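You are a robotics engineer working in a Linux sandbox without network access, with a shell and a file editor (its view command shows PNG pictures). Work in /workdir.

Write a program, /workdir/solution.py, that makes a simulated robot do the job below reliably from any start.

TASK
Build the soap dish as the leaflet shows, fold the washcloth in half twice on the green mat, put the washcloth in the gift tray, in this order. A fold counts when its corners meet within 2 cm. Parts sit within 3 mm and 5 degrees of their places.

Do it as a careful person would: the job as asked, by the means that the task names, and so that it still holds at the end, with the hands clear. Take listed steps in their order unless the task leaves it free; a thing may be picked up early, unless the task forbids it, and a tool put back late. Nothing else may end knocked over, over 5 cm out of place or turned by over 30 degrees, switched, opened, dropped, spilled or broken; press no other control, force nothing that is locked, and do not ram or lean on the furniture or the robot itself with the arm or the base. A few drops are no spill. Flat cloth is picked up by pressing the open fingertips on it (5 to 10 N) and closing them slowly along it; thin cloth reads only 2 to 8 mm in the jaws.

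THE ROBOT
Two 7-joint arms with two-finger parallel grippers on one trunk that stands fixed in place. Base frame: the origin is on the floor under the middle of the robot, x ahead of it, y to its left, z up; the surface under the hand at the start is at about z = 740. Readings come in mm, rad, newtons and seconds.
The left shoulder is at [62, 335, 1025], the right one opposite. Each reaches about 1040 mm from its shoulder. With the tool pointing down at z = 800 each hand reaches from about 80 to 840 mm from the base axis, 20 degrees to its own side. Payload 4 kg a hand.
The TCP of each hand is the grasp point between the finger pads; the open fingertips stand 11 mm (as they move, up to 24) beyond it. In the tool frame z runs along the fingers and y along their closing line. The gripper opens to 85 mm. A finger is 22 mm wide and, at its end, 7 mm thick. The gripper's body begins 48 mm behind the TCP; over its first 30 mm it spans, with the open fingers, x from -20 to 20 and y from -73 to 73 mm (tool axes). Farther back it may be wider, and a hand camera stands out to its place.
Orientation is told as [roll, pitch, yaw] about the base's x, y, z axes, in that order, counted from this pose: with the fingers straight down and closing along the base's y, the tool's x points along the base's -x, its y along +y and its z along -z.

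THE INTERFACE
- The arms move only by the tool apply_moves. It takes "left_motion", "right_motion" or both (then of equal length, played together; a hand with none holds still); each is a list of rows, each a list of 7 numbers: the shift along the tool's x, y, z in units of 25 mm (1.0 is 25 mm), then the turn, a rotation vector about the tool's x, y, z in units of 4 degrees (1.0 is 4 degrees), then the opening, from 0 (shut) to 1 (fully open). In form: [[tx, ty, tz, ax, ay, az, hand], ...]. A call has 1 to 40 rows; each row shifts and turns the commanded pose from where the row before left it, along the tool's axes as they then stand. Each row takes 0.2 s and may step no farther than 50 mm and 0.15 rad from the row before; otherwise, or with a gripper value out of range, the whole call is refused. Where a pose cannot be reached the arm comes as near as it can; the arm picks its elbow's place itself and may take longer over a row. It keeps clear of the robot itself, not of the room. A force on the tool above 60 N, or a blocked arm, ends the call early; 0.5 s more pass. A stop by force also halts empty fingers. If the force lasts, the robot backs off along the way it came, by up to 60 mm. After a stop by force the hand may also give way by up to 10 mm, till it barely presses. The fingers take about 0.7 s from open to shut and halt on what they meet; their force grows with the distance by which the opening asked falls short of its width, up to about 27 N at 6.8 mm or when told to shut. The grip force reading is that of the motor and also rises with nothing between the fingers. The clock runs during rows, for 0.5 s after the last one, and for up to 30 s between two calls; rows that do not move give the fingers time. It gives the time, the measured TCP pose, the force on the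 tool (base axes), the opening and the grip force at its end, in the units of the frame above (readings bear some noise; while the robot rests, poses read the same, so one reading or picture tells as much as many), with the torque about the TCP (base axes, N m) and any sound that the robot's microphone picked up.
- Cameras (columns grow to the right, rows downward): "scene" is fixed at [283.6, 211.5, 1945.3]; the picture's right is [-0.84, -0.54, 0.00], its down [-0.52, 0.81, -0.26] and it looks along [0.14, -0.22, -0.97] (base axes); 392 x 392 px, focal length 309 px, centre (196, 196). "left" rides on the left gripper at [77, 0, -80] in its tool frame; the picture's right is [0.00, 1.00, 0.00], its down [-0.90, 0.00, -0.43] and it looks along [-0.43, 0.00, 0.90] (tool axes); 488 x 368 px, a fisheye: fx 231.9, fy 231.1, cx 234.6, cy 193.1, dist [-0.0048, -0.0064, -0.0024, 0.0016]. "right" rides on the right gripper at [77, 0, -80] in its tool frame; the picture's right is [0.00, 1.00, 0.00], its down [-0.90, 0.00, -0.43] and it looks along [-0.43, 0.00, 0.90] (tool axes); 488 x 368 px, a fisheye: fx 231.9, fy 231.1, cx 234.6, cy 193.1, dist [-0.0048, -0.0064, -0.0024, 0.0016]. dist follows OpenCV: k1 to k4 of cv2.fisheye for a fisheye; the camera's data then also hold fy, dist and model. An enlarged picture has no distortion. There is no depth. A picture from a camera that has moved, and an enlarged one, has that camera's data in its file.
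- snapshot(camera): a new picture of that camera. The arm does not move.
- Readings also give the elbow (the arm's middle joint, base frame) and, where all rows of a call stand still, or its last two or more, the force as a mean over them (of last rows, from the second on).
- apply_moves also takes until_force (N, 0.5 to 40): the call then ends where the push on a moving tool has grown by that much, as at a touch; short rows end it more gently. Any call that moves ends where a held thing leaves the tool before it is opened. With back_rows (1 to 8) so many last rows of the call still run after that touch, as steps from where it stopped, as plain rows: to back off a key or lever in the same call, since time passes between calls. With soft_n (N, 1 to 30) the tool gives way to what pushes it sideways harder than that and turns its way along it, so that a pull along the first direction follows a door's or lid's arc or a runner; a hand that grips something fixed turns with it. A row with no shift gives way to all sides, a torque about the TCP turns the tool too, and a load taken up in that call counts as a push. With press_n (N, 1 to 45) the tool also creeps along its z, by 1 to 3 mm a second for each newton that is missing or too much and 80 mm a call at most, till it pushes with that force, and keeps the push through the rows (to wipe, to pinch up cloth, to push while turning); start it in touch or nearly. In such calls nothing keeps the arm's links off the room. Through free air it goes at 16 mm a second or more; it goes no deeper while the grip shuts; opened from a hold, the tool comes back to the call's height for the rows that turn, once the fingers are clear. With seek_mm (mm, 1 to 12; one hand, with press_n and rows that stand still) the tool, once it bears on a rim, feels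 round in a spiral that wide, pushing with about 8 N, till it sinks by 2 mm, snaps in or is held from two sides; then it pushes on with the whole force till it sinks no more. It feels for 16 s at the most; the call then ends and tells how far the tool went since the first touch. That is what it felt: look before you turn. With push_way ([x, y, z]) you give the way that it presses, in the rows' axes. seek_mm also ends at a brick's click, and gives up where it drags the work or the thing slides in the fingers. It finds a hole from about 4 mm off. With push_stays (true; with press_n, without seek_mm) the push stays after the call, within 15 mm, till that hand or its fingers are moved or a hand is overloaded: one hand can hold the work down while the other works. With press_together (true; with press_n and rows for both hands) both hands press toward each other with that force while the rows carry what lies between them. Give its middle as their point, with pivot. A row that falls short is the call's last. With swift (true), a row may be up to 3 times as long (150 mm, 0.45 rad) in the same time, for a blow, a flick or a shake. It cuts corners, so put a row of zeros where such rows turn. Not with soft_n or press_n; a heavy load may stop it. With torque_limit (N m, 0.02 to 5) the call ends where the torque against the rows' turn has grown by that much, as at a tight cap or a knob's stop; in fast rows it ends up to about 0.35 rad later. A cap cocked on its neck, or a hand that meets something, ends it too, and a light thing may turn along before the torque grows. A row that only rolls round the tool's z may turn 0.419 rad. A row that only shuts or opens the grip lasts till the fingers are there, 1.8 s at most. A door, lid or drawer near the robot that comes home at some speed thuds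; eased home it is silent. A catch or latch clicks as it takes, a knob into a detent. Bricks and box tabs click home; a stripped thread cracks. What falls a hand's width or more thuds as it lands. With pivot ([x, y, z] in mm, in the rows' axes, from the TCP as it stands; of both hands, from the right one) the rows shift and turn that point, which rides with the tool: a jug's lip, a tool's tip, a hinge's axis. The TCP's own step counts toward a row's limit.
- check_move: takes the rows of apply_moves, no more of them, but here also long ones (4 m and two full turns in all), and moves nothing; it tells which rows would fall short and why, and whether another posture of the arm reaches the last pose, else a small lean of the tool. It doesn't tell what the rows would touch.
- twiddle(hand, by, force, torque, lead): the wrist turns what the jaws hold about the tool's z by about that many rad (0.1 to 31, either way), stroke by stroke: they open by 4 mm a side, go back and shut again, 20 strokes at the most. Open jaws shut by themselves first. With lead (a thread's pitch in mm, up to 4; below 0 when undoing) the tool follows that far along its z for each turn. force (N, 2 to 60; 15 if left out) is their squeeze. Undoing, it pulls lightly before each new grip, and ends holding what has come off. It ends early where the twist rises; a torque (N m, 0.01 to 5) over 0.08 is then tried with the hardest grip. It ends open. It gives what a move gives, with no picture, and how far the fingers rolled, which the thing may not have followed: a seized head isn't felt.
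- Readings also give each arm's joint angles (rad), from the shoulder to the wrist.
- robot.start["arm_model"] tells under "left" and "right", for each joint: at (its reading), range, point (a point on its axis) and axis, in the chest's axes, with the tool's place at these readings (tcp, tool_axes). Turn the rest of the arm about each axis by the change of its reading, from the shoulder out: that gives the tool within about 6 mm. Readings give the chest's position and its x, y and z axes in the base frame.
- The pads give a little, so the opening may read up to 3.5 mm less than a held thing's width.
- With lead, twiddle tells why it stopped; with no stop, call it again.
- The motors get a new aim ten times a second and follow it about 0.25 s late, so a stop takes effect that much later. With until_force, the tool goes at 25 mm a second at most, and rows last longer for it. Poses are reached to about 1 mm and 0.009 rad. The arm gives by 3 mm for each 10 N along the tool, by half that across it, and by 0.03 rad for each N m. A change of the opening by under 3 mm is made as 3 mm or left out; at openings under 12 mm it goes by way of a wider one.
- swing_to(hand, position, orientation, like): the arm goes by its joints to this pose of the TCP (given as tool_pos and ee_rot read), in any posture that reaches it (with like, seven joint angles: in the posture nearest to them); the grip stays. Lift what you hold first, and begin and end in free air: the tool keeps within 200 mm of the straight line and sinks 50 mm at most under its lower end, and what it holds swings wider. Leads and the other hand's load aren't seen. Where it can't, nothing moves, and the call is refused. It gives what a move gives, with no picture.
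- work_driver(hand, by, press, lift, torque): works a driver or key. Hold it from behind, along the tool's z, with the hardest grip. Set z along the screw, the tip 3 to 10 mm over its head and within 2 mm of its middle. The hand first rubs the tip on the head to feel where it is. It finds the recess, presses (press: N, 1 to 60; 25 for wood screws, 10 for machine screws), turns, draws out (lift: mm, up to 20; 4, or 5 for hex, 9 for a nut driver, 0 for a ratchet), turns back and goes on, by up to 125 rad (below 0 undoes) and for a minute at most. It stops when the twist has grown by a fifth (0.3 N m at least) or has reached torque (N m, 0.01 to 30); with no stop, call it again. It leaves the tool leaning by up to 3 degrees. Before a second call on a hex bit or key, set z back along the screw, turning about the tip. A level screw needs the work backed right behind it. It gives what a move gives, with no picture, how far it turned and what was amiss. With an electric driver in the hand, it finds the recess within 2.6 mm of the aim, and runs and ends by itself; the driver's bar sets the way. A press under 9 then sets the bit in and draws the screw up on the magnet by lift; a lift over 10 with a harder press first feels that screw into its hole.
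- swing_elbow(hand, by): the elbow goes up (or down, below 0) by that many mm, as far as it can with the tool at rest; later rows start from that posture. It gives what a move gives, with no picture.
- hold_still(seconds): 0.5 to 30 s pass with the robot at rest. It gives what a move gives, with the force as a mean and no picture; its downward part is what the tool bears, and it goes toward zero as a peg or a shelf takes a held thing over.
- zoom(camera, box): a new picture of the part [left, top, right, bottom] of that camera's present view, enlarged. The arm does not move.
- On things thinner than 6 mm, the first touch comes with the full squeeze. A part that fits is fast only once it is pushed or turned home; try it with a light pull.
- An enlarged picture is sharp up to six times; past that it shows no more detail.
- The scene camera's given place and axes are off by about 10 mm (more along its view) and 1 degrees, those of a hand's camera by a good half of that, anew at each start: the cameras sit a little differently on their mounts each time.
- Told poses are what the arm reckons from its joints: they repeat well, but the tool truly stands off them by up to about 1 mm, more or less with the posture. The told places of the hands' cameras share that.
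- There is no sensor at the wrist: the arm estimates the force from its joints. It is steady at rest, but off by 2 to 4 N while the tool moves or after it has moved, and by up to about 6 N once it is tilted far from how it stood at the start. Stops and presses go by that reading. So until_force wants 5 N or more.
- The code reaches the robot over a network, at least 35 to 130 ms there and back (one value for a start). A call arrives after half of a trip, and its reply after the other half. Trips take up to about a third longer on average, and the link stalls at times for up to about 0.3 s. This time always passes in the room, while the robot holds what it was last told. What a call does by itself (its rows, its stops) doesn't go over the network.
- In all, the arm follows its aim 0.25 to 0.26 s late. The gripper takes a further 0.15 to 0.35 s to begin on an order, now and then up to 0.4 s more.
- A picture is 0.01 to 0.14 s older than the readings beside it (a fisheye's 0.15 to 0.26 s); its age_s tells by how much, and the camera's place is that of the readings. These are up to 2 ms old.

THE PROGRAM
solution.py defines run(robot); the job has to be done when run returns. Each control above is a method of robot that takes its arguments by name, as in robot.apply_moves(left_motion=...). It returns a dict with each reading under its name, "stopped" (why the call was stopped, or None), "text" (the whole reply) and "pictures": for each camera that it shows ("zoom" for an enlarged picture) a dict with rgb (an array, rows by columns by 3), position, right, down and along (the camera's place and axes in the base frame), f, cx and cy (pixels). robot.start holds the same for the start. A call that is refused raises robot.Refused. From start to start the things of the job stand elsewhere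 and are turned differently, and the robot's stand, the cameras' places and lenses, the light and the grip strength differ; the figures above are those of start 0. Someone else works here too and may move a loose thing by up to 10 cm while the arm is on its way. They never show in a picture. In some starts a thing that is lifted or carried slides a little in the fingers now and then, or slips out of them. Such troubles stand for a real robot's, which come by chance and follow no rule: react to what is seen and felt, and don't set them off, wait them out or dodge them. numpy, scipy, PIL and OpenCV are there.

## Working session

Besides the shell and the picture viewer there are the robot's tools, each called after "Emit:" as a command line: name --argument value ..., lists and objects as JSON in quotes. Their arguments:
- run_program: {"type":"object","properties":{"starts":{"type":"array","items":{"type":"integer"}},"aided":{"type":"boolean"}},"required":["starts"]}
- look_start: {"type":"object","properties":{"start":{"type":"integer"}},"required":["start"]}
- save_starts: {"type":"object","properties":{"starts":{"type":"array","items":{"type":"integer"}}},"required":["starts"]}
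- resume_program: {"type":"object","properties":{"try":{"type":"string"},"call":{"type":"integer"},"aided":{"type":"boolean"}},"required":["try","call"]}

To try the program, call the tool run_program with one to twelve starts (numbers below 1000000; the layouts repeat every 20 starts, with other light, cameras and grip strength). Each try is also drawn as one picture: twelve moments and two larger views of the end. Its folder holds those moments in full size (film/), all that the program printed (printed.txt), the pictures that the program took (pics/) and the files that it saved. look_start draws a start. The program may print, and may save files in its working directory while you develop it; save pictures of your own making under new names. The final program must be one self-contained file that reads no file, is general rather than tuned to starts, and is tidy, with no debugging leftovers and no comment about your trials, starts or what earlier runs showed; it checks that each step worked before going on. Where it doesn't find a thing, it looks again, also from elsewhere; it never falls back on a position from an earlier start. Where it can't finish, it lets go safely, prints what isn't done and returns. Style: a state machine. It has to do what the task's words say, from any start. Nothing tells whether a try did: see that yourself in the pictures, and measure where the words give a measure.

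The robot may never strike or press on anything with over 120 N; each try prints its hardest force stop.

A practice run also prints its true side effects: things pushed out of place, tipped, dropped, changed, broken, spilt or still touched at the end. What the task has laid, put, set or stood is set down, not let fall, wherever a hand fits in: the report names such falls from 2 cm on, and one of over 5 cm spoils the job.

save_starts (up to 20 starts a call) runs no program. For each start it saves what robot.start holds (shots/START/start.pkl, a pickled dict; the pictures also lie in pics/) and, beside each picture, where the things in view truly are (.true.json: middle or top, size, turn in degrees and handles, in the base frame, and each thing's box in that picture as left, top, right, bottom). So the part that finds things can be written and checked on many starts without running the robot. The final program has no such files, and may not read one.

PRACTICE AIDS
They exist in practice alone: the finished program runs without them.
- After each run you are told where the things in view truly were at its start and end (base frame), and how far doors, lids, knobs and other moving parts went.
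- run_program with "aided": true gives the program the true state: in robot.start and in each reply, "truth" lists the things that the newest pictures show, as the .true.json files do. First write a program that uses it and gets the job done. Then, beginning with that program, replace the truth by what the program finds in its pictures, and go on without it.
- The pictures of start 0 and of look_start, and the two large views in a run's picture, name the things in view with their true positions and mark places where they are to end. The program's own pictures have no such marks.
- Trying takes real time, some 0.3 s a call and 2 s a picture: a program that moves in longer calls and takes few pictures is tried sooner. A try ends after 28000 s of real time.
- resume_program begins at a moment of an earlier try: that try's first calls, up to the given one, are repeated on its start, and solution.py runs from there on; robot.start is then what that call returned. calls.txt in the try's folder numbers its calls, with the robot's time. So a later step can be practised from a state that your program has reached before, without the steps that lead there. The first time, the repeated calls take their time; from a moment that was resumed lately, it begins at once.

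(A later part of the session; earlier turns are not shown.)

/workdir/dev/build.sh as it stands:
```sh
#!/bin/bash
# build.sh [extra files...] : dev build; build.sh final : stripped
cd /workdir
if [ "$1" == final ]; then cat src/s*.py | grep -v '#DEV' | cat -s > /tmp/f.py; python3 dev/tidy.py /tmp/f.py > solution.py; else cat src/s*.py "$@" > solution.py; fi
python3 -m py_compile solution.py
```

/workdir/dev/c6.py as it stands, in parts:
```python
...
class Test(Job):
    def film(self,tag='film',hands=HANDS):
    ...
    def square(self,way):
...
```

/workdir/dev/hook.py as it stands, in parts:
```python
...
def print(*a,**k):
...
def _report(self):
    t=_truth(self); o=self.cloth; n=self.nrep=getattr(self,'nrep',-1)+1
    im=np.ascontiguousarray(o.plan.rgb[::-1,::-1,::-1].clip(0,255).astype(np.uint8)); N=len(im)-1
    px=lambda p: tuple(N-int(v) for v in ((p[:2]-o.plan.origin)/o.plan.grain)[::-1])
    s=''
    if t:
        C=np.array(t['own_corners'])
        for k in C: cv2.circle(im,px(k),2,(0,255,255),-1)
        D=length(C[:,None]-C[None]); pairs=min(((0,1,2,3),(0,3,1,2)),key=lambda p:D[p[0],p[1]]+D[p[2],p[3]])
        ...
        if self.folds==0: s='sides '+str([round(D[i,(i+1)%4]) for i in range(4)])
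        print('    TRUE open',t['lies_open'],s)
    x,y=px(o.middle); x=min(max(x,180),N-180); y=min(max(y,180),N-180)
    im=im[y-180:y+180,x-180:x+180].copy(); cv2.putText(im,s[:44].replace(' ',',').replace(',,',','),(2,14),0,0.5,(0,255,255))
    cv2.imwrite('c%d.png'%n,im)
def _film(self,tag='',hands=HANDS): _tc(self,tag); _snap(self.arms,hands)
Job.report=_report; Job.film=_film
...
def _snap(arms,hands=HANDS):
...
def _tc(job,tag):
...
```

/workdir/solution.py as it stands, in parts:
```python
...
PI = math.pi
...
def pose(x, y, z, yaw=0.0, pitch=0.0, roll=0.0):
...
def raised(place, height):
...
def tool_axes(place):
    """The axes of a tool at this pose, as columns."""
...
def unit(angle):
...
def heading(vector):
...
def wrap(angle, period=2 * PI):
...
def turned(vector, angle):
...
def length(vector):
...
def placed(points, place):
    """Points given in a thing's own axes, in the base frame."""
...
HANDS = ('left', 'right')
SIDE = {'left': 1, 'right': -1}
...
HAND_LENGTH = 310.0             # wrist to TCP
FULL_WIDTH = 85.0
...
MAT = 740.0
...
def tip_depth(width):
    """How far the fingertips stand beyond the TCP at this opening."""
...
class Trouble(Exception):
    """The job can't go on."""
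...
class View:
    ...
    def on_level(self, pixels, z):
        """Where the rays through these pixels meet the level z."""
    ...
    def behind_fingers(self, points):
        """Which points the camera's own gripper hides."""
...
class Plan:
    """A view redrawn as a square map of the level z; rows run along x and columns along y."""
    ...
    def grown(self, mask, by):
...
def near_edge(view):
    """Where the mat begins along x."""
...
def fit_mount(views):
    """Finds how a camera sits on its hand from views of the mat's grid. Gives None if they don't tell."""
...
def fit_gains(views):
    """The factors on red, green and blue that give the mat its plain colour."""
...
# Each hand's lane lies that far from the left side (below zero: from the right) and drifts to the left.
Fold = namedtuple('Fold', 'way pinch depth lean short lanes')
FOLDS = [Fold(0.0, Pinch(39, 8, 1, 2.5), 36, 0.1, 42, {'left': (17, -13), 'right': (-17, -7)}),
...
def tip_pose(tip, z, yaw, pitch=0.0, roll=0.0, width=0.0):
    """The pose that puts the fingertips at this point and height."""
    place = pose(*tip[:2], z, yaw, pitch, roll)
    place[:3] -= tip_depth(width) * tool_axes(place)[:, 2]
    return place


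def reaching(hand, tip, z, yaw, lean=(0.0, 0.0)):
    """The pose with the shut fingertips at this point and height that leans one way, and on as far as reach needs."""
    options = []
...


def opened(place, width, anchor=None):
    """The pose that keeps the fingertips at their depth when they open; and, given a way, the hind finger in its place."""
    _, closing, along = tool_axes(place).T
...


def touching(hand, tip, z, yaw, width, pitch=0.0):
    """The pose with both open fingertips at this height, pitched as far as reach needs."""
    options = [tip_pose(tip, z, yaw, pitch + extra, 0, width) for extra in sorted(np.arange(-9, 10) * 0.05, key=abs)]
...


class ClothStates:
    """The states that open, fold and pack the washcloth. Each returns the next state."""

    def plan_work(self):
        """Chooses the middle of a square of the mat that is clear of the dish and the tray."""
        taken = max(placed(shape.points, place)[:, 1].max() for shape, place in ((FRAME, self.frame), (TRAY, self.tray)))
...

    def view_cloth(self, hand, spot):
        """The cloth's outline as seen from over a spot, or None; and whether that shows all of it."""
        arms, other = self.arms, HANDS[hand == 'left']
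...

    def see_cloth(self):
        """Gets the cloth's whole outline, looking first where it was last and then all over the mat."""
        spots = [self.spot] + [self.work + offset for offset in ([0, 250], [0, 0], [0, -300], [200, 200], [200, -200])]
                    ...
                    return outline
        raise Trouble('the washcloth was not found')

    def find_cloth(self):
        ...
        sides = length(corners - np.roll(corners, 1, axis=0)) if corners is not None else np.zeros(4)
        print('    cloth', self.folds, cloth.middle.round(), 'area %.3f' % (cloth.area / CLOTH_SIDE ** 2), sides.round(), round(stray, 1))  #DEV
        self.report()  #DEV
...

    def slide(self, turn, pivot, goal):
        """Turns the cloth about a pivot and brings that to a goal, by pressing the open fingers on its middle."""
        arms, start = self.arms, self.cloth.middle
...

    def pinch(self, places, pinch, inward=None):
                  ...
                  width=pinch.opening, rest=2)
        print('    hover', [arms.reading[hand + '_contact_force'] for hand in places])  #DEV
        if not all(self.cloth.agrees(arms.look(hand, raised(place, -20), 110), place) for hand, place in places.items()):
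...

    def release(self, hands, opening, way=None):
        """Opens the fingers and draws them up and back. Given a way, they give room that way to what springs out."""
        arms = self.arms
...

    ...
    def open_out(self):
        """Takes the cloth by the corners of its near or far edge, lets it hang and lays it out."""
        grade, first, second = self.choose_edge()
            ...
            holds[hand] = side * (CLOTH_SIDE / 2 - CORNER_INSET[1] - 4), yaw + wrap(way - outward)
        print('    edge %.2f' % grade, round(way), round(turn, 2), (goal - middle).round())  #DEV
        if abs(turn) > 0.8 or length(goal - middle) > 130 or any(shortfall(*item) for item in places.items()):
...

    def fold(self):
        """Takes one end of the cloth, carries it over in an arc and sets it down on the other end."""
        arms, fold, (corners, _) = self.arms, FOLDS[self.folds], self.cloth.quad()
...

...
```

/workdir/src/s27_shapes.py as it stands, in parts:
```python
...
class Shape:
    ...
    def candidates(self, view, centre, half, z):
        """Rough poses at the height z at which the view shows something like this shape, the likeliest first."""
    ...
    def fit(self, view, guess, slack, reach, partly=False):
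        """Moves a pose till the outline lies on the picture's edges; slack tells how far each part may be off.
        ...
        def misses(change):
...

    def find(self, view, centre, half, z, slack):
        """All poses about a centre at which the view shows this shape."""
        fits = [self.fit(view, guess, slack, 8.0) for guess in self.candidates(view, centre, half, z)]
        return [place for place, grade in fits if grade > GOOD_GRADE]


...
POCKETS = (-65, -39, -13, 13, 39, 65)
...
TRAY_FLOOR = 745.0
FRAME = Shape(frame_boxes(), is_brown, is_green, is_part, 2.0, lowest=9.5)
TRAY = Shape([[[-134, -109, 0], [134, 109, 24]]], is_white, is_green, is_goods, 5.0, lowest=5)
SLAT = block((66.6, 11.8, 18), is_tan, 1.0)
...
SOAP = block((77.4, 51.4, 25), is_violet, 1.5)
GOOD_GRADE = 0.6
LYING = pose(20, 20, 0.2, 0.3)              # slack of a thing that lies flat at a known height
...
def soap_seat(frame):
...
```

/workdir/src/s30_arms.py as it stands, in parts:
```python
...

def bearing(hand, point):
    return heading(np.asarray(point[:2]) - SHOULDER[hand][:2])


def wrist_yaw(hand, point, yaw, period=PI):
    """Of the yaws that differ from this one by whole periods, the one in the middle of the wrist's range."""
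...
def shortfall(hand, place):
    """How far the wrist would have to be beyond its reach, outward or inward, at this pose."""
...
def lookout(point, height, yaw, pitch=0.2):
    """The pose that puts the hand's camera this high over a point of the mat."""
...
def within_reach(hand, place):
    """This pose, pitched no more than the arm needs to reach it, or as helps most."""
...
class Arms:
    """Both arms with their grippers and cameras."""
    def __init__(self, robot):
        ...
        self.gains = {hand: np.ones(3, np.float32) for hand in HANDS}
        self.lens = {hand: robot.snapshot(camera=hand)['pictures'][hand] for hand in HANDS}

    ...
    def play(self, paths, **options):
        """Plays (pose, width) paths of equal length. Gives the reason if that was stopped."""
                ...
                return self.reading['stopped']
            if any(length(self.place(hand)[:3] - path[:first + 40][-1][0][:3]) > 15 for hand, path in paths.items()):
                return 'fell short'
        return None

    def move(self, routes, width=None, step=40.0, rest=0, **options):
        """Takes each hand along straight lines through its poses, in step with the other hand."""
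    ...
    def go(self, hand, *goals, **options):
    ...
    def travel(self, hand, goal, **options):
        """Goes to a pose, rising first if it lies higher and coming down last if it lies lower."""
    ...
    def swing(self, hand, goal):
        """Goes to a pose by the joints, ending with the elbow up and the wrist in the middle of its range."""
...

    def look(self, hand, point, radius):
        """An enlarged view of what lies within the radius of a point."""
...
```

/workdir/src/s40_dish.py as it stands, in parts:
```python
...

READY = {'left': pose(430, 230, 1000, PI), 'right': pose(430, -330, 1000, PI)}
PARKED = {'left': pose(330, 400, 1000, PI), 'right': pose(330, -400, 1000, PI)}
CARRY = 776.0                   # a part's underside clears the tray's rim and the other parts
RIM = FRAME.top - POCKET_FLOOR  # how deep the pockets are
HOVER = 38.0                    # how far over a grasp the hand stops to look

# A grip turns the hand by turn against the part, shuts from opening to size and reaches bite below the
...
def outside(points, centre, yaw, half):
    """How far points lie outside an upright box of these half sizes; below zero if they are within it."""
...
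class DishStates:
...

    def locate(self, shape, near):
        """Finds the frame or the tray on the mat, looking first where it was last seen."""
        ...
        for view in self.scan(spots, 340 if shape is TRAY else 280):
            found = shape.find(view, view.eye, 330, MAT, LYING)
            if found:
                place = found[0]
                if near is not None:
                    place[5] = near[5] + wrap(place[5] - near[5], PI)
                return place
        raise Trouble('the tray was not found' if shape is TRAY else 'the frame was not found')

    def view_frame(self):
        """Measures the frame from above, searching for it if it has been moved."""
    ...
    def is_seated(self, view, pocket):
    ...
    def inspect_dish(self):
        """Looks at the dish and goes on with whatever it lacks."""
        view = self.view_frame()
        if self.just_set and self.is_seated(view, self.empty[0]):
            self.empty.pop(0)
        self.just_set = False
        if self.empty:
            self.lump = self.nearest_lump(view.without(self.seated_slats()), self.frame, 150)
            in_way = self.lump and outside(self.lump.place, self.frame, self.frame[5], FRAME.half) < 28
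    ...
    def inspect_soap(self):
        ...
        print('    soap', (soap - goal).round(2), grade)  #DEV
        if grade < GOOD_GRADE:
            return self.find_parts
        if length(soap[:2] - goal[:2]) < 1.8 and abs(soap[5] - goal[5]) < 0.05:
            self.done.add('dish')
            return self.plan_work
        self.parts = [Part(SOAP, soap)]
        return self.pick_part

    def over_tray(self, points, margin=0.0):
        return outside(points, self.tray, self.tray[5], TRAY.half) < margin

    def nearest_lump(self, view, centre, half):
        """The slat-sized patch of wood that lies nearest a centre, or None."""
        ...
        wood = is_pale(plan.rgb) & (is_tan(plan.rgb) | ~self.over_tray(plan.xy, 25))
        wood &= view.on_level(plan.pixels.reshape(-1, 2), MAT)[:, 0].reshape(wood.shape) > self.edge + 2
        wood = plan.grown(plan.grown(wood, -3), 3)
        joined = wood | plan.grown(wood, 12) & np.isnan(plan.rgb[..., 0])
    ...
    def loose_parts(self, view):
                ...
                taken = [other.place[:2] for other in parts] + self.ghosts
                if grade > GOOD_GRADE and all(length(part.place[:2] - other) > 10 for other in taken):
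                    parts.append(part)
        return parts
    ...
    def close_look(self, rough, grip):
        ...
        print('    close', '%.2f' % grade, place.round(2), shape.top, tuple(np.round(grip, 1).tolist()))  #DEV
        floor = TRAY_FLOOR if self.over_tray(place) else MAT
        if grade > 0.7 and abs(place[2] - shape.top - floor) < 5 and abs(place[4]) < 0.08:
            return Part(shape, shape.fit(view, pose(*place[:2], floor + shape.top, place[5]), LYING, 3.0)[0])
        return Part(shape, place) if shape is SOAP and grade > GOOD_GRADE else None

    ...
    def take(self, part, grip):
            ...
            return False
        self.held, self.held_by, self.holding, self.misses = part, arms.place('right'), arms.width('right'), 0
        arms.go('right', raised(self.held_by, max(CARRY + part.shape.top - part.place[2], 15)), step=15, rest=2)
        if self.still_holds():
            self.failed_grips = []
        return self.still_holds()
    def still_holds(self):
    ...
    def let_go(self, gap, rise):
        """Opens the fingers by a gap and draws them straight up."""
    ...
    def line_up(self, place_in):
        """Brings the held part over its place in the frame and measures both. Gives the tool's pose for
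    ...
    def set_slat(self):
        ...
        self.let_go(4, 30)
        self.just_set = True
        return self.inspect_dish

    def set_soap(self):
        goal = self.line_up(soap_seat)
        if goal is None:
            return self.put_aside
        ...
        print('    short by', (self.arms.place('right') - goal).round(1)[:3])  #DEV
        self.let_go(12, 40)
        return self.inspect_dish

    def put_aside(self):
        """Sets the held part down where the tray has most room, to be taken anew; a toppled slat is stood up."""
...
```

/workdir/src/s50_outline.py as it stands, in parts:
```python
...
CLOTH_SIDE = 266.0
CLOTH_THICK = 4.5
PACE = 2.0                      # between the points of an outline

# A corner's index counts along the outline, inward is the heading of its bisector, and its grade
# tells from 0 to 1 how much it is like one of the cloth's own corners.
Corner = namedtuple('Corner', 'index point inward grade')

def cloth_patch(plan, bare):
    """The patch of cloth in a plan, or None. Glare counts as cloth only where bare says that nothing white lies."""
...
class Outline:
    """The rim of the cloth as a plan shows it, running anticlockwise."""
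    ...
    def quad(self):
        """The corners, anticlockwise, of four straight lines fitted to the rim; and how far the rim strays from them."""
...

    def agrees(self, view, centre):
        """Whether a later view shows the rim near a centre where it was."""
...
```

View /workdir/v/a.png

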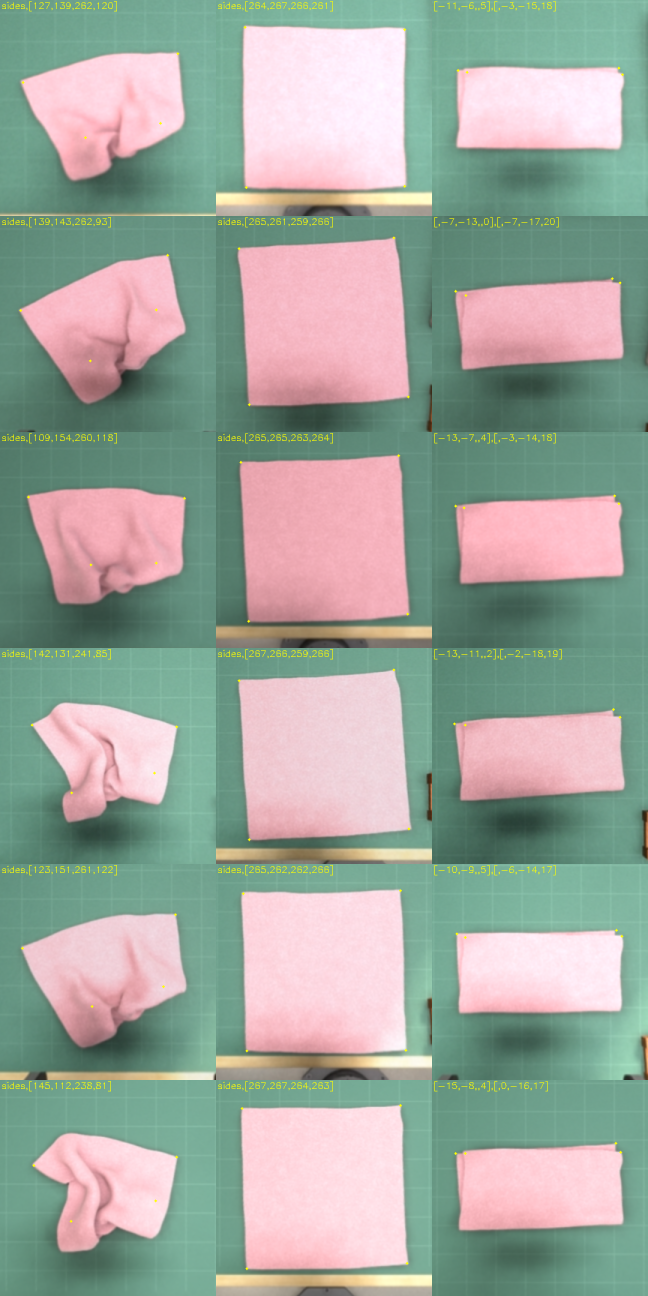

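```bash
cd /workdir; python3 - <<'E'
import re
def sub(f,a,b,n=1):
    s=open(f).read(); assert s.count(a)>=1,(f,a); open(f,'w').write(s.replace(a,b) if n==0 else s.replace(a,b,n))
# ---- outline
f='src/s50_outline.py'
sub(f,'''PACE = 2.0                      # between the points of an outline
''','''PACE = 2.0                      # between the points of an outline

# The least and the greatest lengths of the sides, shortest first, of a cloth that lies neatly with no, one or two folds.
NEAT_SIDES = [([257] * 4, [285] * 4), ([124, 124, 258, 258], [142, 142, 283, 283]), ([125] * 4, [143] * 4)]
''')
sub(f,'''    def agrees(self''','''    def folds(self):
        """How many folds the cloth has, if it lies neatly; else None."""
        corners, stray = self.quad()
        if stray < 9:
            sides = np.sort(length(corners - np.roll(corners, 1, axis=0)))
            for folds, (least, most) in enumerate(NEAT_SIDES):
                if (sides > least).all() and (sides < most).all():
                    return folds
        return None

    def agrees(self''')
# ---- arms
f='src/s30_arms.py'
sub(f,'''
def bearing(''','''
READY = {'left': pose(430, 230, 1000, PI), 'right': pose(430, -330, 1000, PI)}
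PARKED = {'left': pose(330, 400, 1000, PI), 'right': pose(330, -400, 1000, PI)}


def bearing(''')
sub(f,'''        self.lens = {''','''        self.strained = set()
        self.lens = {''')
sub(f,'''            if any(length(self.place(hand)[:3] - path[:first + 40][-1][0][:3]) > 15 for hand, path in paths.items()):
                return 'fell short'
''','''            misses = {hand: self.place(hand) - path[:first + 40][-1][0] for hand, path in paths.items()}
            if not options:
                self.strained |= {hand for hand, miss in misses.items() if length(miss[:3]) > 6 or length(miss[3:]) > 0.06}
                if self.strained: print('  !! strained', misses)  #DEV
            if any(length(miss[:3]) > 15 for miss in misses.values()):
                return 'fell short'
''')
sub(f,'''    def look(self''','''    def relax(self):
        """Lifts each arm that has fallen short of a pose, and gives it its plain posture again."""
        for hand in sorted(self.strained):
            place = self.place(hand)
            self.go(hand, raised(place, max(READY[hand][2] - 60 - place[2], 0)))
            self.swing(hand, PARKED[hand])
        self.strained = set()

    def look(self''')
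# ---- dish
f='src/s40_dish.py'
sub(f,'''READY = {'left': pose(430, 230, 1000, PI), 'right': pose(430, -330, 1000, PI)}
PARKED = {'left': pose(330, 400, 1000, PI), 'right': pose(330, -400, 1000, PI)}
''','')
sub(f,'''        view = self.view_frame()
        if self.just_set and self.is_seated(view, self.empty[0]):
            self.empty.pop(0)
        self.just_set = False
        if self.empty:
''','''        self.arms.relax()
        view = self.view_frame()
        if self.just_set is SLAT and self.is_seated(view, self.empty[0]):
            self.empty.pop(0)
        if self.empty:
''')
sub(f,'''        if grade < GOOD_GRADE:
            return self.find_parts
        if length(soap[:2] - goal[:2]) < 1.8 and abs(soap[5] - goal[5]) < 0.05:
            self.done.add('dish')
            return self.plan_work
        self.parts''','''        if grade < GOOD_GRADE:
            self.done.discard('dish')
            return self.find_parts
        miss = length(soap[:2] - goal[:2])
        tolerance = 2.6 if 'dish' in self.done or self.visits.get('set_soap', 0) > 2 else 1.8
        if miss < tolerance and abs(wrap(soap[5] - goal[5], PI)) < 0.06:
            self.done.add('dish')
            return None if 'tray' in self.done else self.plan_work
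        if self.just_set is SOAP and miss < 4:
            self.soap_aim[:2] -= 0.7 * (soap - goal)[:2]
        self.done.discard('dish')
        self.parts''')
sub(f,'''    def nearest_lump(self''','''    def in_stock_area(self, points):
        """Which points lie on the mat, short of the leaflet with its pictures of parts."""
        return (points[..., 0] > self.edge + 2) & (points[..., 0] < self.edge + 500)

    def nearest_lump(self''')
sub(f,'''        wood &= view.on_level(plan.pixels.reshape(-1, 2), MAT)[:, 0].reshape(wood.shape) > self.edge + 2
''','''        wood &= self.in_stock_area(view.on_level(plan.pixels.reshape(-1, 2), MAT)).reshape(wood.shape)
''')
sub(f,'''                if grade > GOOD_GRADE and all(length(part.place[:2] - other) > 10 for other in taken):
''','''                new = all(length(part.place[:2] - other) > 10 for other in taken)
                if grade > GOOD_GRADE and new and self.in_stock_area(part.place):
''')
sub(f,'''        floor = TRAY_FLOOR if self.over_tray(place) else MAT
        if grade''','''        floor = TRAY_FLOOR if self.over_tray(place) else MAT
        if shape is SOAP and length(place[:2] - self.frame[:2]) < 20:
            floor = soap_seat(self.frame)[2] - SOAP.top
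        if grade''')
sub(f,'''        self.held, self.held_by, self.holding, self.misses = part, arms.place('right'), arms.width('right'), 0
''','''        self.held, self.held_by, self.holding = part, arms.place('right'), arms.width('right')
        self.just_set, self.misses = None, 0
        self.done.clear()
''')
sub(f,'''        if self.just_set is SLAT and self.is_seated(view, self.empty[0]):
            self.empty.pop(0)
''','''        if self.just_set is SLAT:
            self.just_set = None
            if self.is_seated(view, self.empty[0]):
                self.empty.pop(0)
''')
sub(f,"        self.just_set = True\n","        self.just_set = SLAT\n")
sub(f,"        goal = self.line_up(soap_seat)\n","        goal = self.line_up(lambda frame: soap_seat(frame) + self.soap_aim)\n")
sub(f,'''        self.let_go(12, 40)
        return''','''        self.let_go(12, 40)
        self.just_set = SOAP
        return''')
sub(f,'''        if self.still_holds():
            shape, place = self.held''','''        if self.still_holds():
            shape, place = self.held''')
E
cat > src/s60_cloth.py <<'E'

# ---------------------------------------------------------------- the washcloth

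# A pinch shuts from opening while it presses with force. Fingers that end less than least apart have missed.
Pinch = namedtuple('Pinch', 'opening force least')
CORNER_PINCH = Pinch(36, 7, 2.5)
TOP_PINCH = Pinch(28, 6, 1.8)
PACK_PINCH = Pinch(60, 7, 7)
CORNER_INSET = np.array([19.0, 17.0])   # from the edge that is taken, and from the side
FREE_FALL = 42.0                        # how high the fingers let go of a flap that is to spring flat
PACK_DEPTH = 44.0                       # how far from the corner the inner finger lands
PACK_LEAN = 0.3

# A fold takes one end of the cloth and carries it the given way over to the other end. The inner finger lands
# depth from the end and the hand leans to put the outer one on the mat; it lets go short of the other end.
# Each hand's lane lies that far from the left side (below zero: from the right) and drifts to the left.
# The first fold's drift leaves its top layer short where the second fold gives that layer the inner, shorter bend.
Fold = namedtuple('Fold', 'way pinch depth lean short lanes')
FOLDS = [Fold(0.0, Pinch(44, 8, 1.8), 32, 0.1, 31, {'left': (17, -10), 'right': (-17, -4)}),
         Fold(-PI / 2, Pinch(52, 8, 6.0), 46, 0.2, 50, {'left': (42, 0)})]
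MIDDLES = np.array([[0, 0], [1, 0], [1, -1]]) * CLOTH_SIDE / 4      # where each fold leaves the cloth's middle


def tip_pose(tip, z, yaw, pitch=0.0, roll=0.0, width=0.0):
    """The pose that puts the fingertips at this point and height."""
    place = pose(*tip[:2], z, yaw, pitch, roll)
    place[:3] -= tip_depth(width) * tool_axes(place)[:, 2]
    return place


def reaching(hand, tip, z, yaw, lean=(0.0, 0.0)):
    """The pose with the shut fingertips at this point and height that leans one way, and on as far as reach needs."""
    options = []
    for extra in sorted(np.arange(-12, 13) * 0.05, key=abs):
        ahead, aside = turned(lean + extra * unit(bearing(hand, tip)), -yaw)
        options.append(tip_pose(tip, z, yaw, -ahead, aside))
    return min(options, key=lambda option: shortfall(hand, option))


def opened(place, width, way=None):
    """The pose that keeps the fingertips at their depth when they open; and, given a way, the hind finger in its place."""
    _, closing, along = tool_axes(place).T
    shift = (tip_depth(0) - tip_depth(width)) * along
    if way is not None:
        shift = shift + closing * math.copysign(width / 2, closing[:2] @ unit(way))
    return place + pose(*shift)


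def touching(hand, tip, z, yaw, width):
    """The pose with both open fingertips at this height, pitched as far as reach needs."""
    options = [tip_pose(tip, z, yaw, pitch, 0, width) for pitch in sorted(np.arange(-9, 10) * 0.05, key=abs)]
    return min(options, key=lambda option: shortfall(hand, raised(option, 30)))


def hand_for(point):
    return 'left' if point[1] > -60 else 'right'


class ClothStates:
    """The states that open, fold and pack the washcloth. Each returns the next state."""

    def plan_work(self):
        """Chooses the middle of a square of the mat that is clear of the dish and the tray."""
        taken = max(placed(shape.points, place)[:, 1].max() for shape, place in ((FRAME, self.frame), (TRAY, self.tray)))
        self.work = np.array([max(self.edge + 18, 350) + CLOTH_SIDE / 2, max(taken + CLOTH_SIDE / 2 + 45, 30)])
        self.spot = self.work + [0, 150] if self.spot is None else self.spot
        print('    work', self.work)  #DEV
        return self.find_cloth

    def view_cloth(self, spot):
        """The cloth's outline as seen from over a spot, or None; and whether that shows all of it."""
        arms, hand = self.arms, hand_for(spot)
        place = within_reach(hand, lookout([max(spot[0] - 30, 350), spot[1]], 345, PI))
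        arms.move({each: [place if each == hand else PARKED[each]] for each in HANDS}, width=FULL_WIDTH, rest=2)
        view = arms.look(hand, [*spot, MAT], 290)
        plan = Plan(view, spot, 300, (TRAY_FLOOR if self.over_tray(spot) else MAT) + CLOTH_THICK * 2 ** self.folds)
        patch = cloth_patch(plan, ~self.over_tray(plan.xy, 20) & (plan.xy[..., 0] > self.edge - 5))
        if patch is None:
            return None, False
        outline = Outline(plan, patch)
        hidden = view.behind_fingers(np.column_stack([outline.points, np.full(len(outline.points), MAT)]))
        return outline, plan.seen[plan.grown(patch, 3)].all() and not hidden.any()

    def see_cloth(self):
        """Gets the cloth's whole outline, looking first where it was last and then all over the mat."""
        around = [self.work + offset for offset in ([0, 250], [0, 0], [0, -300], [200, 200], [200, -200])]
        for spot in [self.spot] + around + [self.tray[:2]]:
            for _ in range(3):
                outline, whole = self.view_cloth(spot)
                if outline is None:
                    break
                spot = outline.middle
                if whole:
                    self.cloth, self.spot = outline, spot
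                    return outline
        raise Trouble('the washcloth was not found')

    def find_cloth(self):
        """Looks at the cloth and goes on with what it needs. Only folds that were made here and lie neatly count."""
        self.arms.relax()
        self.done -= {'folds', 'tray'}
        cloth = self.see_cloth()
        corners, stray = cloth.quad()  #DEV
        sides = length(corners - np.roll(corners, 1, axis=0)) if corners is not None else np.zeros(4)  #DEV
        print('    cloth', self.folds, cloth.folds(), cloth.middle.round(), 'area %.3f' % (cloth.area / CLOTH_SIDE ** 2), sides.round(), round(stray, 1))  #DEV
        self.report()  #DEV
        neat = cloth.folds() in range(self.folds + 1)
        self.folds = cloth.folds() if neat else 0
        if self.folds == 2:
            self.done.add('folds')
            return self.check_tray
        on_dish = outside(cloth.points, self.frame, self.frame[5], FRAME.half).min() < 5
        if on_dish or self.over_tray(cloth.points, 5).any():
            return self.shake_out
        return self.fold if neat else self.open_out

    def slide(self, turn, pivot, goal):
        """Turns the cloth about a pivot and brings that to a goal, by pressing the open fingers on its middle."""
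        arms, start = self.arms, self.cloth.middle
        end = goal + turned(start - pivot, turn)
        hand = hand_for(start)
        yaw = wrist_yaw(hand, start, turn / 2) - turn / 2
        first = touching(hand, start, MAT, yaw, 68)
        arms.travel(hand, raised(first, 70), width=68, rest=1)
        arms.go(hand, first, step=5, until_force=6)
        last = touching(hand, end, MAT, yaw + turn, 68)
        arms.go(hand, raised(last, arms.place(hand)[2] - first[2]), step=15, press_n=5)
        arms.go(hand, raised(last, 90))
        self.spot = end
        return self.find_cloth

    def pinch(self, places, pinch, inward=None):
        """Pinches up the cloth with each hand at its pose, unless it has been moved. Tells whether all of them hold it.
        Given an inward way, the inner finger stays put and the outer one scoops up the cloth's end.
        """
        arms = self.arms
        arms.move({hand: [raised(place, 110), raised(place, 55)] for hand, place in places.items()},
                  width=pinch.opening, rest=2)
        if not all(self.cloth.agrees(arms.look(hand, raised(place, -20), 110), place) for hand, place in places.items()):
            return False
        arms.move({hand: [raised(place, 12)] for hand, place in places.items()}, step=15, until_force=12)
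        for hand, place in places.items():
            arms.go(hand, raised(place, -12), step=5, until_force=6)
        print('    touch', [((arms.place(hand) - places[hand])[2].round(1), arms.reading[hand + '_contact_force']) for hand in places])  #DEV
        sweep = pose(0, 0, 0) if inward is None else pose(*(pinch.opening - 5) / 2 * unit(inward), 0)
        shares = np.r_[np.linspace(0, 1, round(pinch.opening / 5) + 1)[1:], 1, 1]
        arms.play({hand: [(arms.place(hand) + share * sweep, (1 - share) * pinch.opening) for share in shares]
                   for hand in places}, press_n=pinch.force)
        print('    pinch', [((arms.place(hand) - places[hand])[2].round(1), arms.reading[hand + '_contact_force'][2], arms.width(hand)) for hand in places])  #DEV
        arms.move({hand: [raised(arms.place(hand), 25)] for hand in places}, step=8)
        print('    lifted', [arms.width(hand) for hand in places])  #DEV
        return self.holds_cloth(places, pinch)

    def holds_cloth(self, hands, pinch):
        return all(self.arms.width(hand) > pinch.least for hand in hands)

    def release(self, hands, opening=60, way=None):
        """Opens the fingers and draws them up and back. Given a way, they give room that way to what springs out."""
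        arms = self.arms
        shift = pose(0, 0, 0) if way is None else pose(*opening / 2 * unit(way), 0)
        shares = np.r_[np.linspace(0.2, 1, 7), 1, 1]
        arms.play({hand: [(arms.place(hand) + share * shift, max(share * opening, arms.asked[hand])) for share in shares]
                   for hand in hands})
        back = {hand: pose(*-40 * unit(bearing(hand, arms.place(hand))), 110) for hand in hands}
        arms.move({hand: [raised(arms.place(hand), 30), arms.place(hand) + back[hand]] for hand in hands}, step=30)
        return self.find_cloth

    def unclasp(self, places, way):
        """Opens the fingers at these poses so that the flap between them falls the given way, and draws them up."""
        arms, widths = self.arms, np.r_[np.linspace(12, 72, 11), 72, 72]
        arms.play({hand: [(opened(place, width, way), width) for width in widths] for hand, place in places.items()})
        self.film('open', places)  #DEV
        arms.move({hand: [raised(arms.place(hand), 100)] for hand in places}, step=25)
        return self.find_cloth

    def shake_out(self):
        """Lifts the cloth by the top layer at one corner, so that it falls open, and trails it onto the mat."""
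        arms, cloth, hand = self.arms, self.cloth, hand_for(self.cloth.middle)
        self.folds = self.openings = 0
        options = [(cloth.middle, 0.0, -1.0)]
        options += [(corner.point + 32 * unit(corner.inward), corner.inward, corner.grade) for corner in cloth.corners]

        def merit(option):
            tip, _, grade = option
            rim = abs(outside(tip, self.tray, self.tray[5], TRAY.half))
            room = min(rim, outside(tip, self.frame, self.frame[5], FRAME.half), tip[0] - self.edge, 30)
            reach = shortfall(hand, touching(hand, tip, MAT, PI, 0))
            return grade + (room - reach) / 10 - sum(length(tip - old) < 20 for old in self.tried_tips)

        tip, inward, _ = max(options, key=merit)
        self.tried_tips.append(tip)
        yaw = wrist_yaw(hand, tip, inward + PI / 2)
        floor = TRAY_FLOOR if self.over_tray(tip) else MAT
        if self.pinch({hand: touching(hand, tip, floor + 2 * CLOTH_THICK, yaw, TOP_PINCH.opening)}, TOP_PINCH):
            goal, top = self.work - [0, 110], MAT + math.sqrt(2) * CLOTH_SIDE + 30
            back = goal + [0, 330 if hand == 'left' else 120]
            route = [(tip, top), (back, top), (back, top - 80), (goal, MAT + FREE_FALL)]
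            arms.go(hand, *[reaching(hand, point, z, yaw) for point, z in route], step=25)
            self.spot, self.tried_tips = self.work, []
        return self.release([hand])

    def open_out(self):
        """Takes the cloth by the corners of its near or far edge, lets it hang and lays it out."""
        edges = [edge for edge in self.cloth.edges() if edge[0] > 0.1]
        if not edges or self.openings >= 3:
            return self.shake_out
        grade, first, second = max(edges, key=lambda edge: edge[0] * (3 + abs(unit(heading(edge[2].point - edge[1].point))[1])))
        facing, middle = heading(second.point - first.point) - PI / 2, (first.point + second.point) / 2
        way = 0.0 if math.cos(facing) > -0.3 else PI
        turn = wrap(way - facing)
        depth = ((middle - self.cloth.points) @ unit(facing)).max()
        goal = self.work + unit(way) * min(depth, CLOTH_SIDE) / 2
        places, lanes = {}, {}
        for side, corner in ((-1, first), (1, second)):
            hand = 'left' if side * math.cos(way) > 0 else 'right'
            outward = corner.inward + side * 0.75 * PI
            tip = corner.point - turned(CORNER_INSET * [1, side], outward)
            yaw = wrist_yaw(hand, tip, outward + PI / 2 + wrap(way - outward) / 2) - wrap(way - outward) / 2
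            places[hand] = touching(hand, tip, MAT + CLOTH_THICK, yaw, CORNER_PINCH.opening)
            lanes[hand] = side * (CLOTH_SIDE / 2 - CORNER_INSET[1] - 4), yaw + wrap(way - outward)
        print('    edge %.2f' % grade, round(way), round(turn, 2), (goal - middle).round())  #DEV
        if abs(turn) > 0.8 or length(goal - middle) > 130 or any(shortfall(*item) for item in places.items()):
            self.openings += 0.5
            return self.slide(turn, middle, goal)
        self.openings += 1
        if self.pinch(places, CORNER_PINCH):
            self.lay_out(lanes, way)
        return self.release(HANDS, 70, way)

    def lay_out(self, lanes, way):
        """Lifts the cloth till it hangs free, and trails it this way over the work square.
        lanes gives each hand's place to the left of the middle, and its yaw.
        """
        arms, ahead, across = self.arms, unit(way), unit(way + PI / 2)
        hang = CLOTH_SIDE - CORNER_INSET[0] - CORNER_PINCH.opening / 2 + 10
        start = np.mean([arms.place(hand)[:2] for hand in HANDS], axis=0)
        goal = self.work + ahead * (hang - CLOTH_SIDE / 2 - 25)
        back = goal - ahead * (hang + 80)
        route = [(start + 0.3 * (back - start), 0.45 * hang, 0.9), (start + 0.7 * (back - start), hang + 25, 1),
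                 (back, hang + 25, 1), (back + ahead * 90, hang - 20, 1), (goal - ahead * 30, FREE_FALL, 1), (goal, FREE_FALL, 1)]
        routes = {hand: [reaching(hand, point + across * aside * spread, MAT + z, yaw) for point, z, spread in route]
                  for hand, (aside, yaw) in lanes.items()}
        arms.move({hand: poses[:3] for hand, poses in routes.items()}, step=25)
        print('    hanging', [arms.width(hand) for hand in lanes])  #DEV
        arms.move({hand: poses[3:] for hand, poses in routes.items()}, step=20)
        print('    laid', [arms.width(hand) for hand in lanes])  #DEV
        self.spot = self.work

    def fold(self):
        """Takes one end of the cloth, carries it over in an arc and sets it down on the other end."""
        arms, fold, (corners, _) = self.arms, FOLDS[self.folds], self.cloth.quad()
        first = np.argmin(turned(corners, -fold.way) @ [1, 1])
        back_right, front_right, front_left, back_left = np.roll(corners, -first, axis=0)
        way = heading(front_right + front_left - back_right - back_left)
        home, turn = self.work + MIDDLES[self.folds], wrap(fold.way - way)
        print('    lies', (corners.mean(0) - home).round(), round(turn, 2))  #DEV
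        if length(corners.mean(0) - home) > 35 or abs(turn) > 0.25:
            return self.slide(turn, corners.mean(0), home)
        ahead, left, thick = unit(way), unit(way + PI / 2), CLOTH_THICK * 2 ** self.folds
        places, arcs = {}, {}
        for hand, (inset, drift) in fold.lanes.items():
            start, end = (back_left, front_left) if inset > 0 else (back_right, front_right)
            start, end = start - inset * left + fold.depth * ahead, end + (drift - inset) * left - fold.short * ahead
            yaw = wrist_yaw(hand, start, way + PI / 2)
            shut = reaching(hand, start - ahead * fold.pinch.opening / 2, MAT + thick / 2, yaw, ahead * fold.lean)
            places[hand] = opened(shut, fold.pinch.opening)
            arcs[hand] = [reaching(hand, start + (end - start) * (1 - math.cos(angle)) / 2,
                                   MAT + 2 * thick + 16 * (1 - angle / PI) + 0.36 * length(end - start) * math.sin(angle),
                                   yaw, ahead * fold.lean) for angle in np.linspace(0, PI, 11)[1:]]
        if not self.pinch(places, fold.pinch, way):
            return self.release(places)
        self.film('pinched', places)  #DEV
        arms.move(arcs, step=20, rest=1)
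        self.film('down', places)  #DEV
        self.folds, self.openings, self.open_way = self.folds + 1, 0, way + PI / 4
        self.spot = self.work + MIDDLES[self.folds]
        return self.unclasp({hand: arc[-1] for hand, arc in arcs.items()}, way)

    def check_tray(self):
        """Finds the tray anew and sees whether the folded cloth lies within it."""
        self.tray = self.locate(TRAY, self.tray)
        print('    in tray', outside(self.cloth.points, self.tray, self.tray[5], TRAY.half).max().round())  #DEV
        if self.over_tray(self.cloth.points, -3).all():
            self.done.add('tray')
            return self.inspect_dish
        return self.shake_out if self.over_tray(self.cloth.points, 20).any() else self.pack

    def tray_pose(self, way, yaw, ahead, height):
        """The right tool's pose with its tips this far ahead of the cloth's place in the tray and this high over its floor.
        That place leaves room for the fingers at the end of the way.
        """
        middle = placed(np.r_[-np.sign(unit(way - self.tray[5])) * [28, 15], 0], self.tray)[:2]
        return reaching('right', middle + ahead * unit(way), TRAY_FLOOR + height, yaw, -PACK_LEAN * unit(way))

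    def pack(self):
        """Scoops up the cloth by the corner where its layers end, and trails it along a diagonal into the tray."""
        arms, (corners, _) = self.arms, self.cloth.quad()
        corner = corners[np.argmax(corners @ unit(self.open_way))]
        way, half = heading(corner - corners.mean(0)), length(corner - corners.mean(0))
        out, lead, hang = unit(way), half - PACK_DEPTH, 2 * half - PACK_DEPTH
        inner = corner - PACK_DEPTH * out
        turn = min(wrap(self.tray[5] + np.arange(1, 8, 2) * PI / 4 - way), key=lambda turn: abs(turn) + shortfall(
            'right', pose(*self.tray[:2] + (lead + PACK_LEAN * HAND_LENGTH) * unit(way + turn), MAT + 60)) / 30)
        yaw = wrist_yaw('right', inner, way + PI / 2 + turn / 2) - turn / 2
        shut = reaching('right', inner + out * PACK_PINCH.opening / 2, MAT + 2 * CLOTH_THICK, yaw, -out * PACK_LEAN)
        print('    turn', round(turn, 2), shut)  #DEV
        if not self.pinch({'right': opened(shut, PACK_PINCH.opening)}, PACK_PINCH, way + PI):
            return self.release(['right'])
        self.film('pinched', ['right'])  #DEV
        start, way, yaw = arms.place('right'), way + turn, yaw + turn
        lift = [start + pose(*-out * back * hang, up) for back, up in ((0.3, 0.55 * hang), (0.6, hang + 20), (0.6, hang + 50))]
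        arms.go('right', *lift, self.tray_pose(way, yaw, lead - hang, hang + 80), step=20, rest=2)
        self.film('hang', ['right'])  #DEV
        if not self.holds_cloth(['right'], TOP_PINCH):
            return self.release(['right'])
        view = arms.look('right', self.tray, 300)
        print('    tray now', [(place - self.tray)[:2].round() for place in TRAY.find(view, self.tray, 250, MAT, LYING)])  #DEV
        self.tray = self.sight(TRAY, view, self.tray) if self.sight(TRAY, view, self.tray) is not None else self.tray
        route = [(lead - hang, hang + 80), (lead - hang + 5, hang + 5), (lead - hang + 55, hang - 30), (lead - 12, 45), (lead, 22)]
        route = [self.tray_pose(way, yaw, *point) for point in route]
        arms.go('right', *route, step=15)
        self.film('down', ['right'])  #DEV
        self.spot, self.open_way = self.tray[:2], way
        return self.unclasp({'right': route[-1]}, way)
E
cat > src/s90_job.py <<'E'

# ---------------------------------------------------------------- the job

STEPS = {'dish': 'build the soap dish', 'folds': 'fold the washcloth twice', 'tray': 'put the washcloth in the tray'}
MOST_VISITS = 40


class Job(DishStates, ClothStates):
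    """The state machine: what is known so far, and the states that begin and end the job."""

    def __init__(self, robot):
        self.arms = Arms(robot)
        self.done, self.visits = set(), {}
        self.frame = self.tray = self.edge = None
        self.empty = list(POCKETS)                      # the pockets that have no slat yet
        self.parts, self.stock = [], []                 # the loose parts last seen, and those in the tray
        self.lump, self.ghosts = None, []               # a lump to take, and spots where there was none after all
        self.held = self.held_by = self.holding = None  # a part and the tool when it was taken, and the jaws' width
        self.just_set, self.misses, self.failed_grips = None, 0, []
        self.soap_aim = pose(0, 0, 0)                   # makes up for where the soap came to lie before
        self.work = self.spot = self.cloth = None       # where to fold, where to look, and the outline last seen
        self.folds, self.open_way = 0, None             # the folds made, and the way to the corner where the layers end
        self.openings, self.tried_tips = 0, []

    def get_ready(self):
        for hand in HANDS:
            self.arms.swing(hand, READY[hand])
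        return self.calibrate

    def calibrate(self):
        """Learns each hand camera's mount and colour cast from three views of the mat."""
        arms, views = self.arms, {hand: [] for hand in HANDS}
        ahead = 520 + 50 * ((self.visits['calibrate'] - 1) % 3)
        spots = {'left': (ahead, 190), 'right': (ahead, -240)}
        for twist, height in ((-1.4, 240), (0, 330), (1.4, 240)):
            arms.move({hand: [lookout(spots[hand], height, PI + twist * SIDE[hand])] for hand in HANDS},
                      width=FULL_WIDTH, rest=2)
            for hand in HANDS:
                views[hand].append(arms.look(hand, [*spots[hand], MAT], 0.9 * height))
        mounts = {hand: fit_mount(views[hand]) for hand in HANDS}
        if any(mount is None for mount in mounts.values()):
            return self.calibrate
        arms.mount, arms.gains = mounts, {hand: fit_gains(views[hand]) for hand in HANDS}
        arms.move({'left': [PARKED['left']], 'right': [READY['right']]})
        return self.survey

    def survey(self):
        self.tray = self.locate(TRAY, None)
        self.frame = self.locate(FRAME, self.tray - pose(150, 0, 0))
        self.edge = near_edge(self.arms.look('right', self.frame, 250))
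        print('    edge', self.edge)  #DEV
        return self.inspect_dish

    def leave(self):
        """Sets down whatever the hands still hold and takes them clear of the work."""
        arms = self.arms
        if self.holding:
            self.put_aside()
        for hand in HANDS:
            if arms.asked[hand] == 0:
                arms.go(hand, raised(arms.place(hand), MAT + 40 - arms.place(hand)[2]), step=5, until_force=6)
                self.release([hand])
            arms.travel(hand, PARKED[hand])

    def run(self, state):
        try:
            while state:
                name = state.__name__
                print(name, self.arms.reading['t'])  #DEV
                self.visits[name] = self.visits.get(name, 0) + 1
                if self.visits[name] > MOST_VISITS:
                    raise Trouble('too many tries at ' + name.replace('_', ' '))
                state = state()
        except (Trouble, self.arms.robot.Refused) as trouble:
            print('Stopped:', trouble)


def run(robot):
    job = Job(robot)
    job.run(job.get_ready)
    job.run(job.leave)
    for step, words in STEPS.items():
        print('Done:' if step in job.done else 'NOT done:', words)
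E
python3 - <<'E'
def sub(f,a,b,n=1):
    s=open(f).read(); assert s.count(a)>=1,(f,a); open(f,'w').write(s.replace(a,b,n))
f='/workdir/src/s40_dish.py'
sub(f,'''    def locate(self, shape, near):''','''    def locate(self, shape, near):''')
sub(f,'''            found = shape.find(view, view.eye, 330, MAT, LYING)
            if found:
                place = found[0]
                if near is not None:
                    place[5] = near[5] + wrap(place[5] - near[5], PI)
                return place
''','''            for place in shape.find(view, 0.0 if near is None else near[5]):
                return place
''')
f='/workdir/src/s27_shapes.py'
sub(f,'''    def find(self, view, centre, half, z, slack):
        """All poses about a centre at which the view shows this shape."""
        fits = [self.fit(view, guess, slack, 8.0) for guess in self.candidates(view, centre, half, z)]
        return [place for place, grade in fits if grade > GOOD_GRADE]
''','''    def find(self, view, yaw):
        """All poses at which the view shows this shape standing on the mat, turned end for end to lie near a yaw."""
        fits = [self.fit(view, guess, LYING, 8.0) for guess in self.candidates(view, view.eye, 330, MAT)]
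        return [np.r_[place[:5], yaw + wrap(place[5] - yaw, PI)] for place, grade in fits if grade > GOOD_GRADE]
''')
f='/workdir/src/s60_cloth.py'
sub(f,'''        view = arms.look('right', self.tray, 300)
        print('    tray now', [(place - self.tray)[:2].round() for place in TRAY.find(view, self.tray, 250, MAT, LYING)])  #DEV
        self.tray = self.sight(TRAY, view, self.tray) if self.sight(TRAY, view, self.tray) is not None else self.tray
''','''        sighted = TRAY.find(arms.look('right', self.tray, 300), self.tray[5])
        print('    tray now', [(place - self.tray)[:2].round() for place in sighted])  #DEV
        self.tray = sighted[0] if sighted else self.tray
''')
E
cat > dev/e4.py <<'E'
def run(robot):
    j=Job(robot); j.run(j.get_ready); j.run(j.leave)
    print('RESULT',sorted(j.done),{k[:9]:v for k,v in j.visits.items() if v>1 and k not in ('inspect_dish','find_parts','inspect_soap')},round(j.arms.reading['t']),getattr(j,'last',''))
E
python3 - <<'E'
f='/workdir/dev/hook.py'; s=open(f).read()
s=s.replace("        print('    TRUE open',t['lies_open'],s)\n","        print('    TRUE open',t['lies_open'],s); self.last=getattr(self,'last','')+(' |'+s[:26 if self.folds==1 else 12] if self.folds else '')\n")
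s=s.replace("def _film(self,tag='',hands=HANDS): _tc(self,tag); _snap(self.arms,hands)","FILM=False\ndef _film(self,tag='',hands=HANDS):\n    print('   ',tag,[self.arms.width(h) for h in hands])\n    if FILM: _tc(self,tag); _snap(self.arms,hands)")
open(f,'w').write(s)
E
bash dev/build.sh dev/hook.py dev/e4.py; python3 -m pyflakes solution.py 2>/dev/null | head
```

```text
(no output)
```

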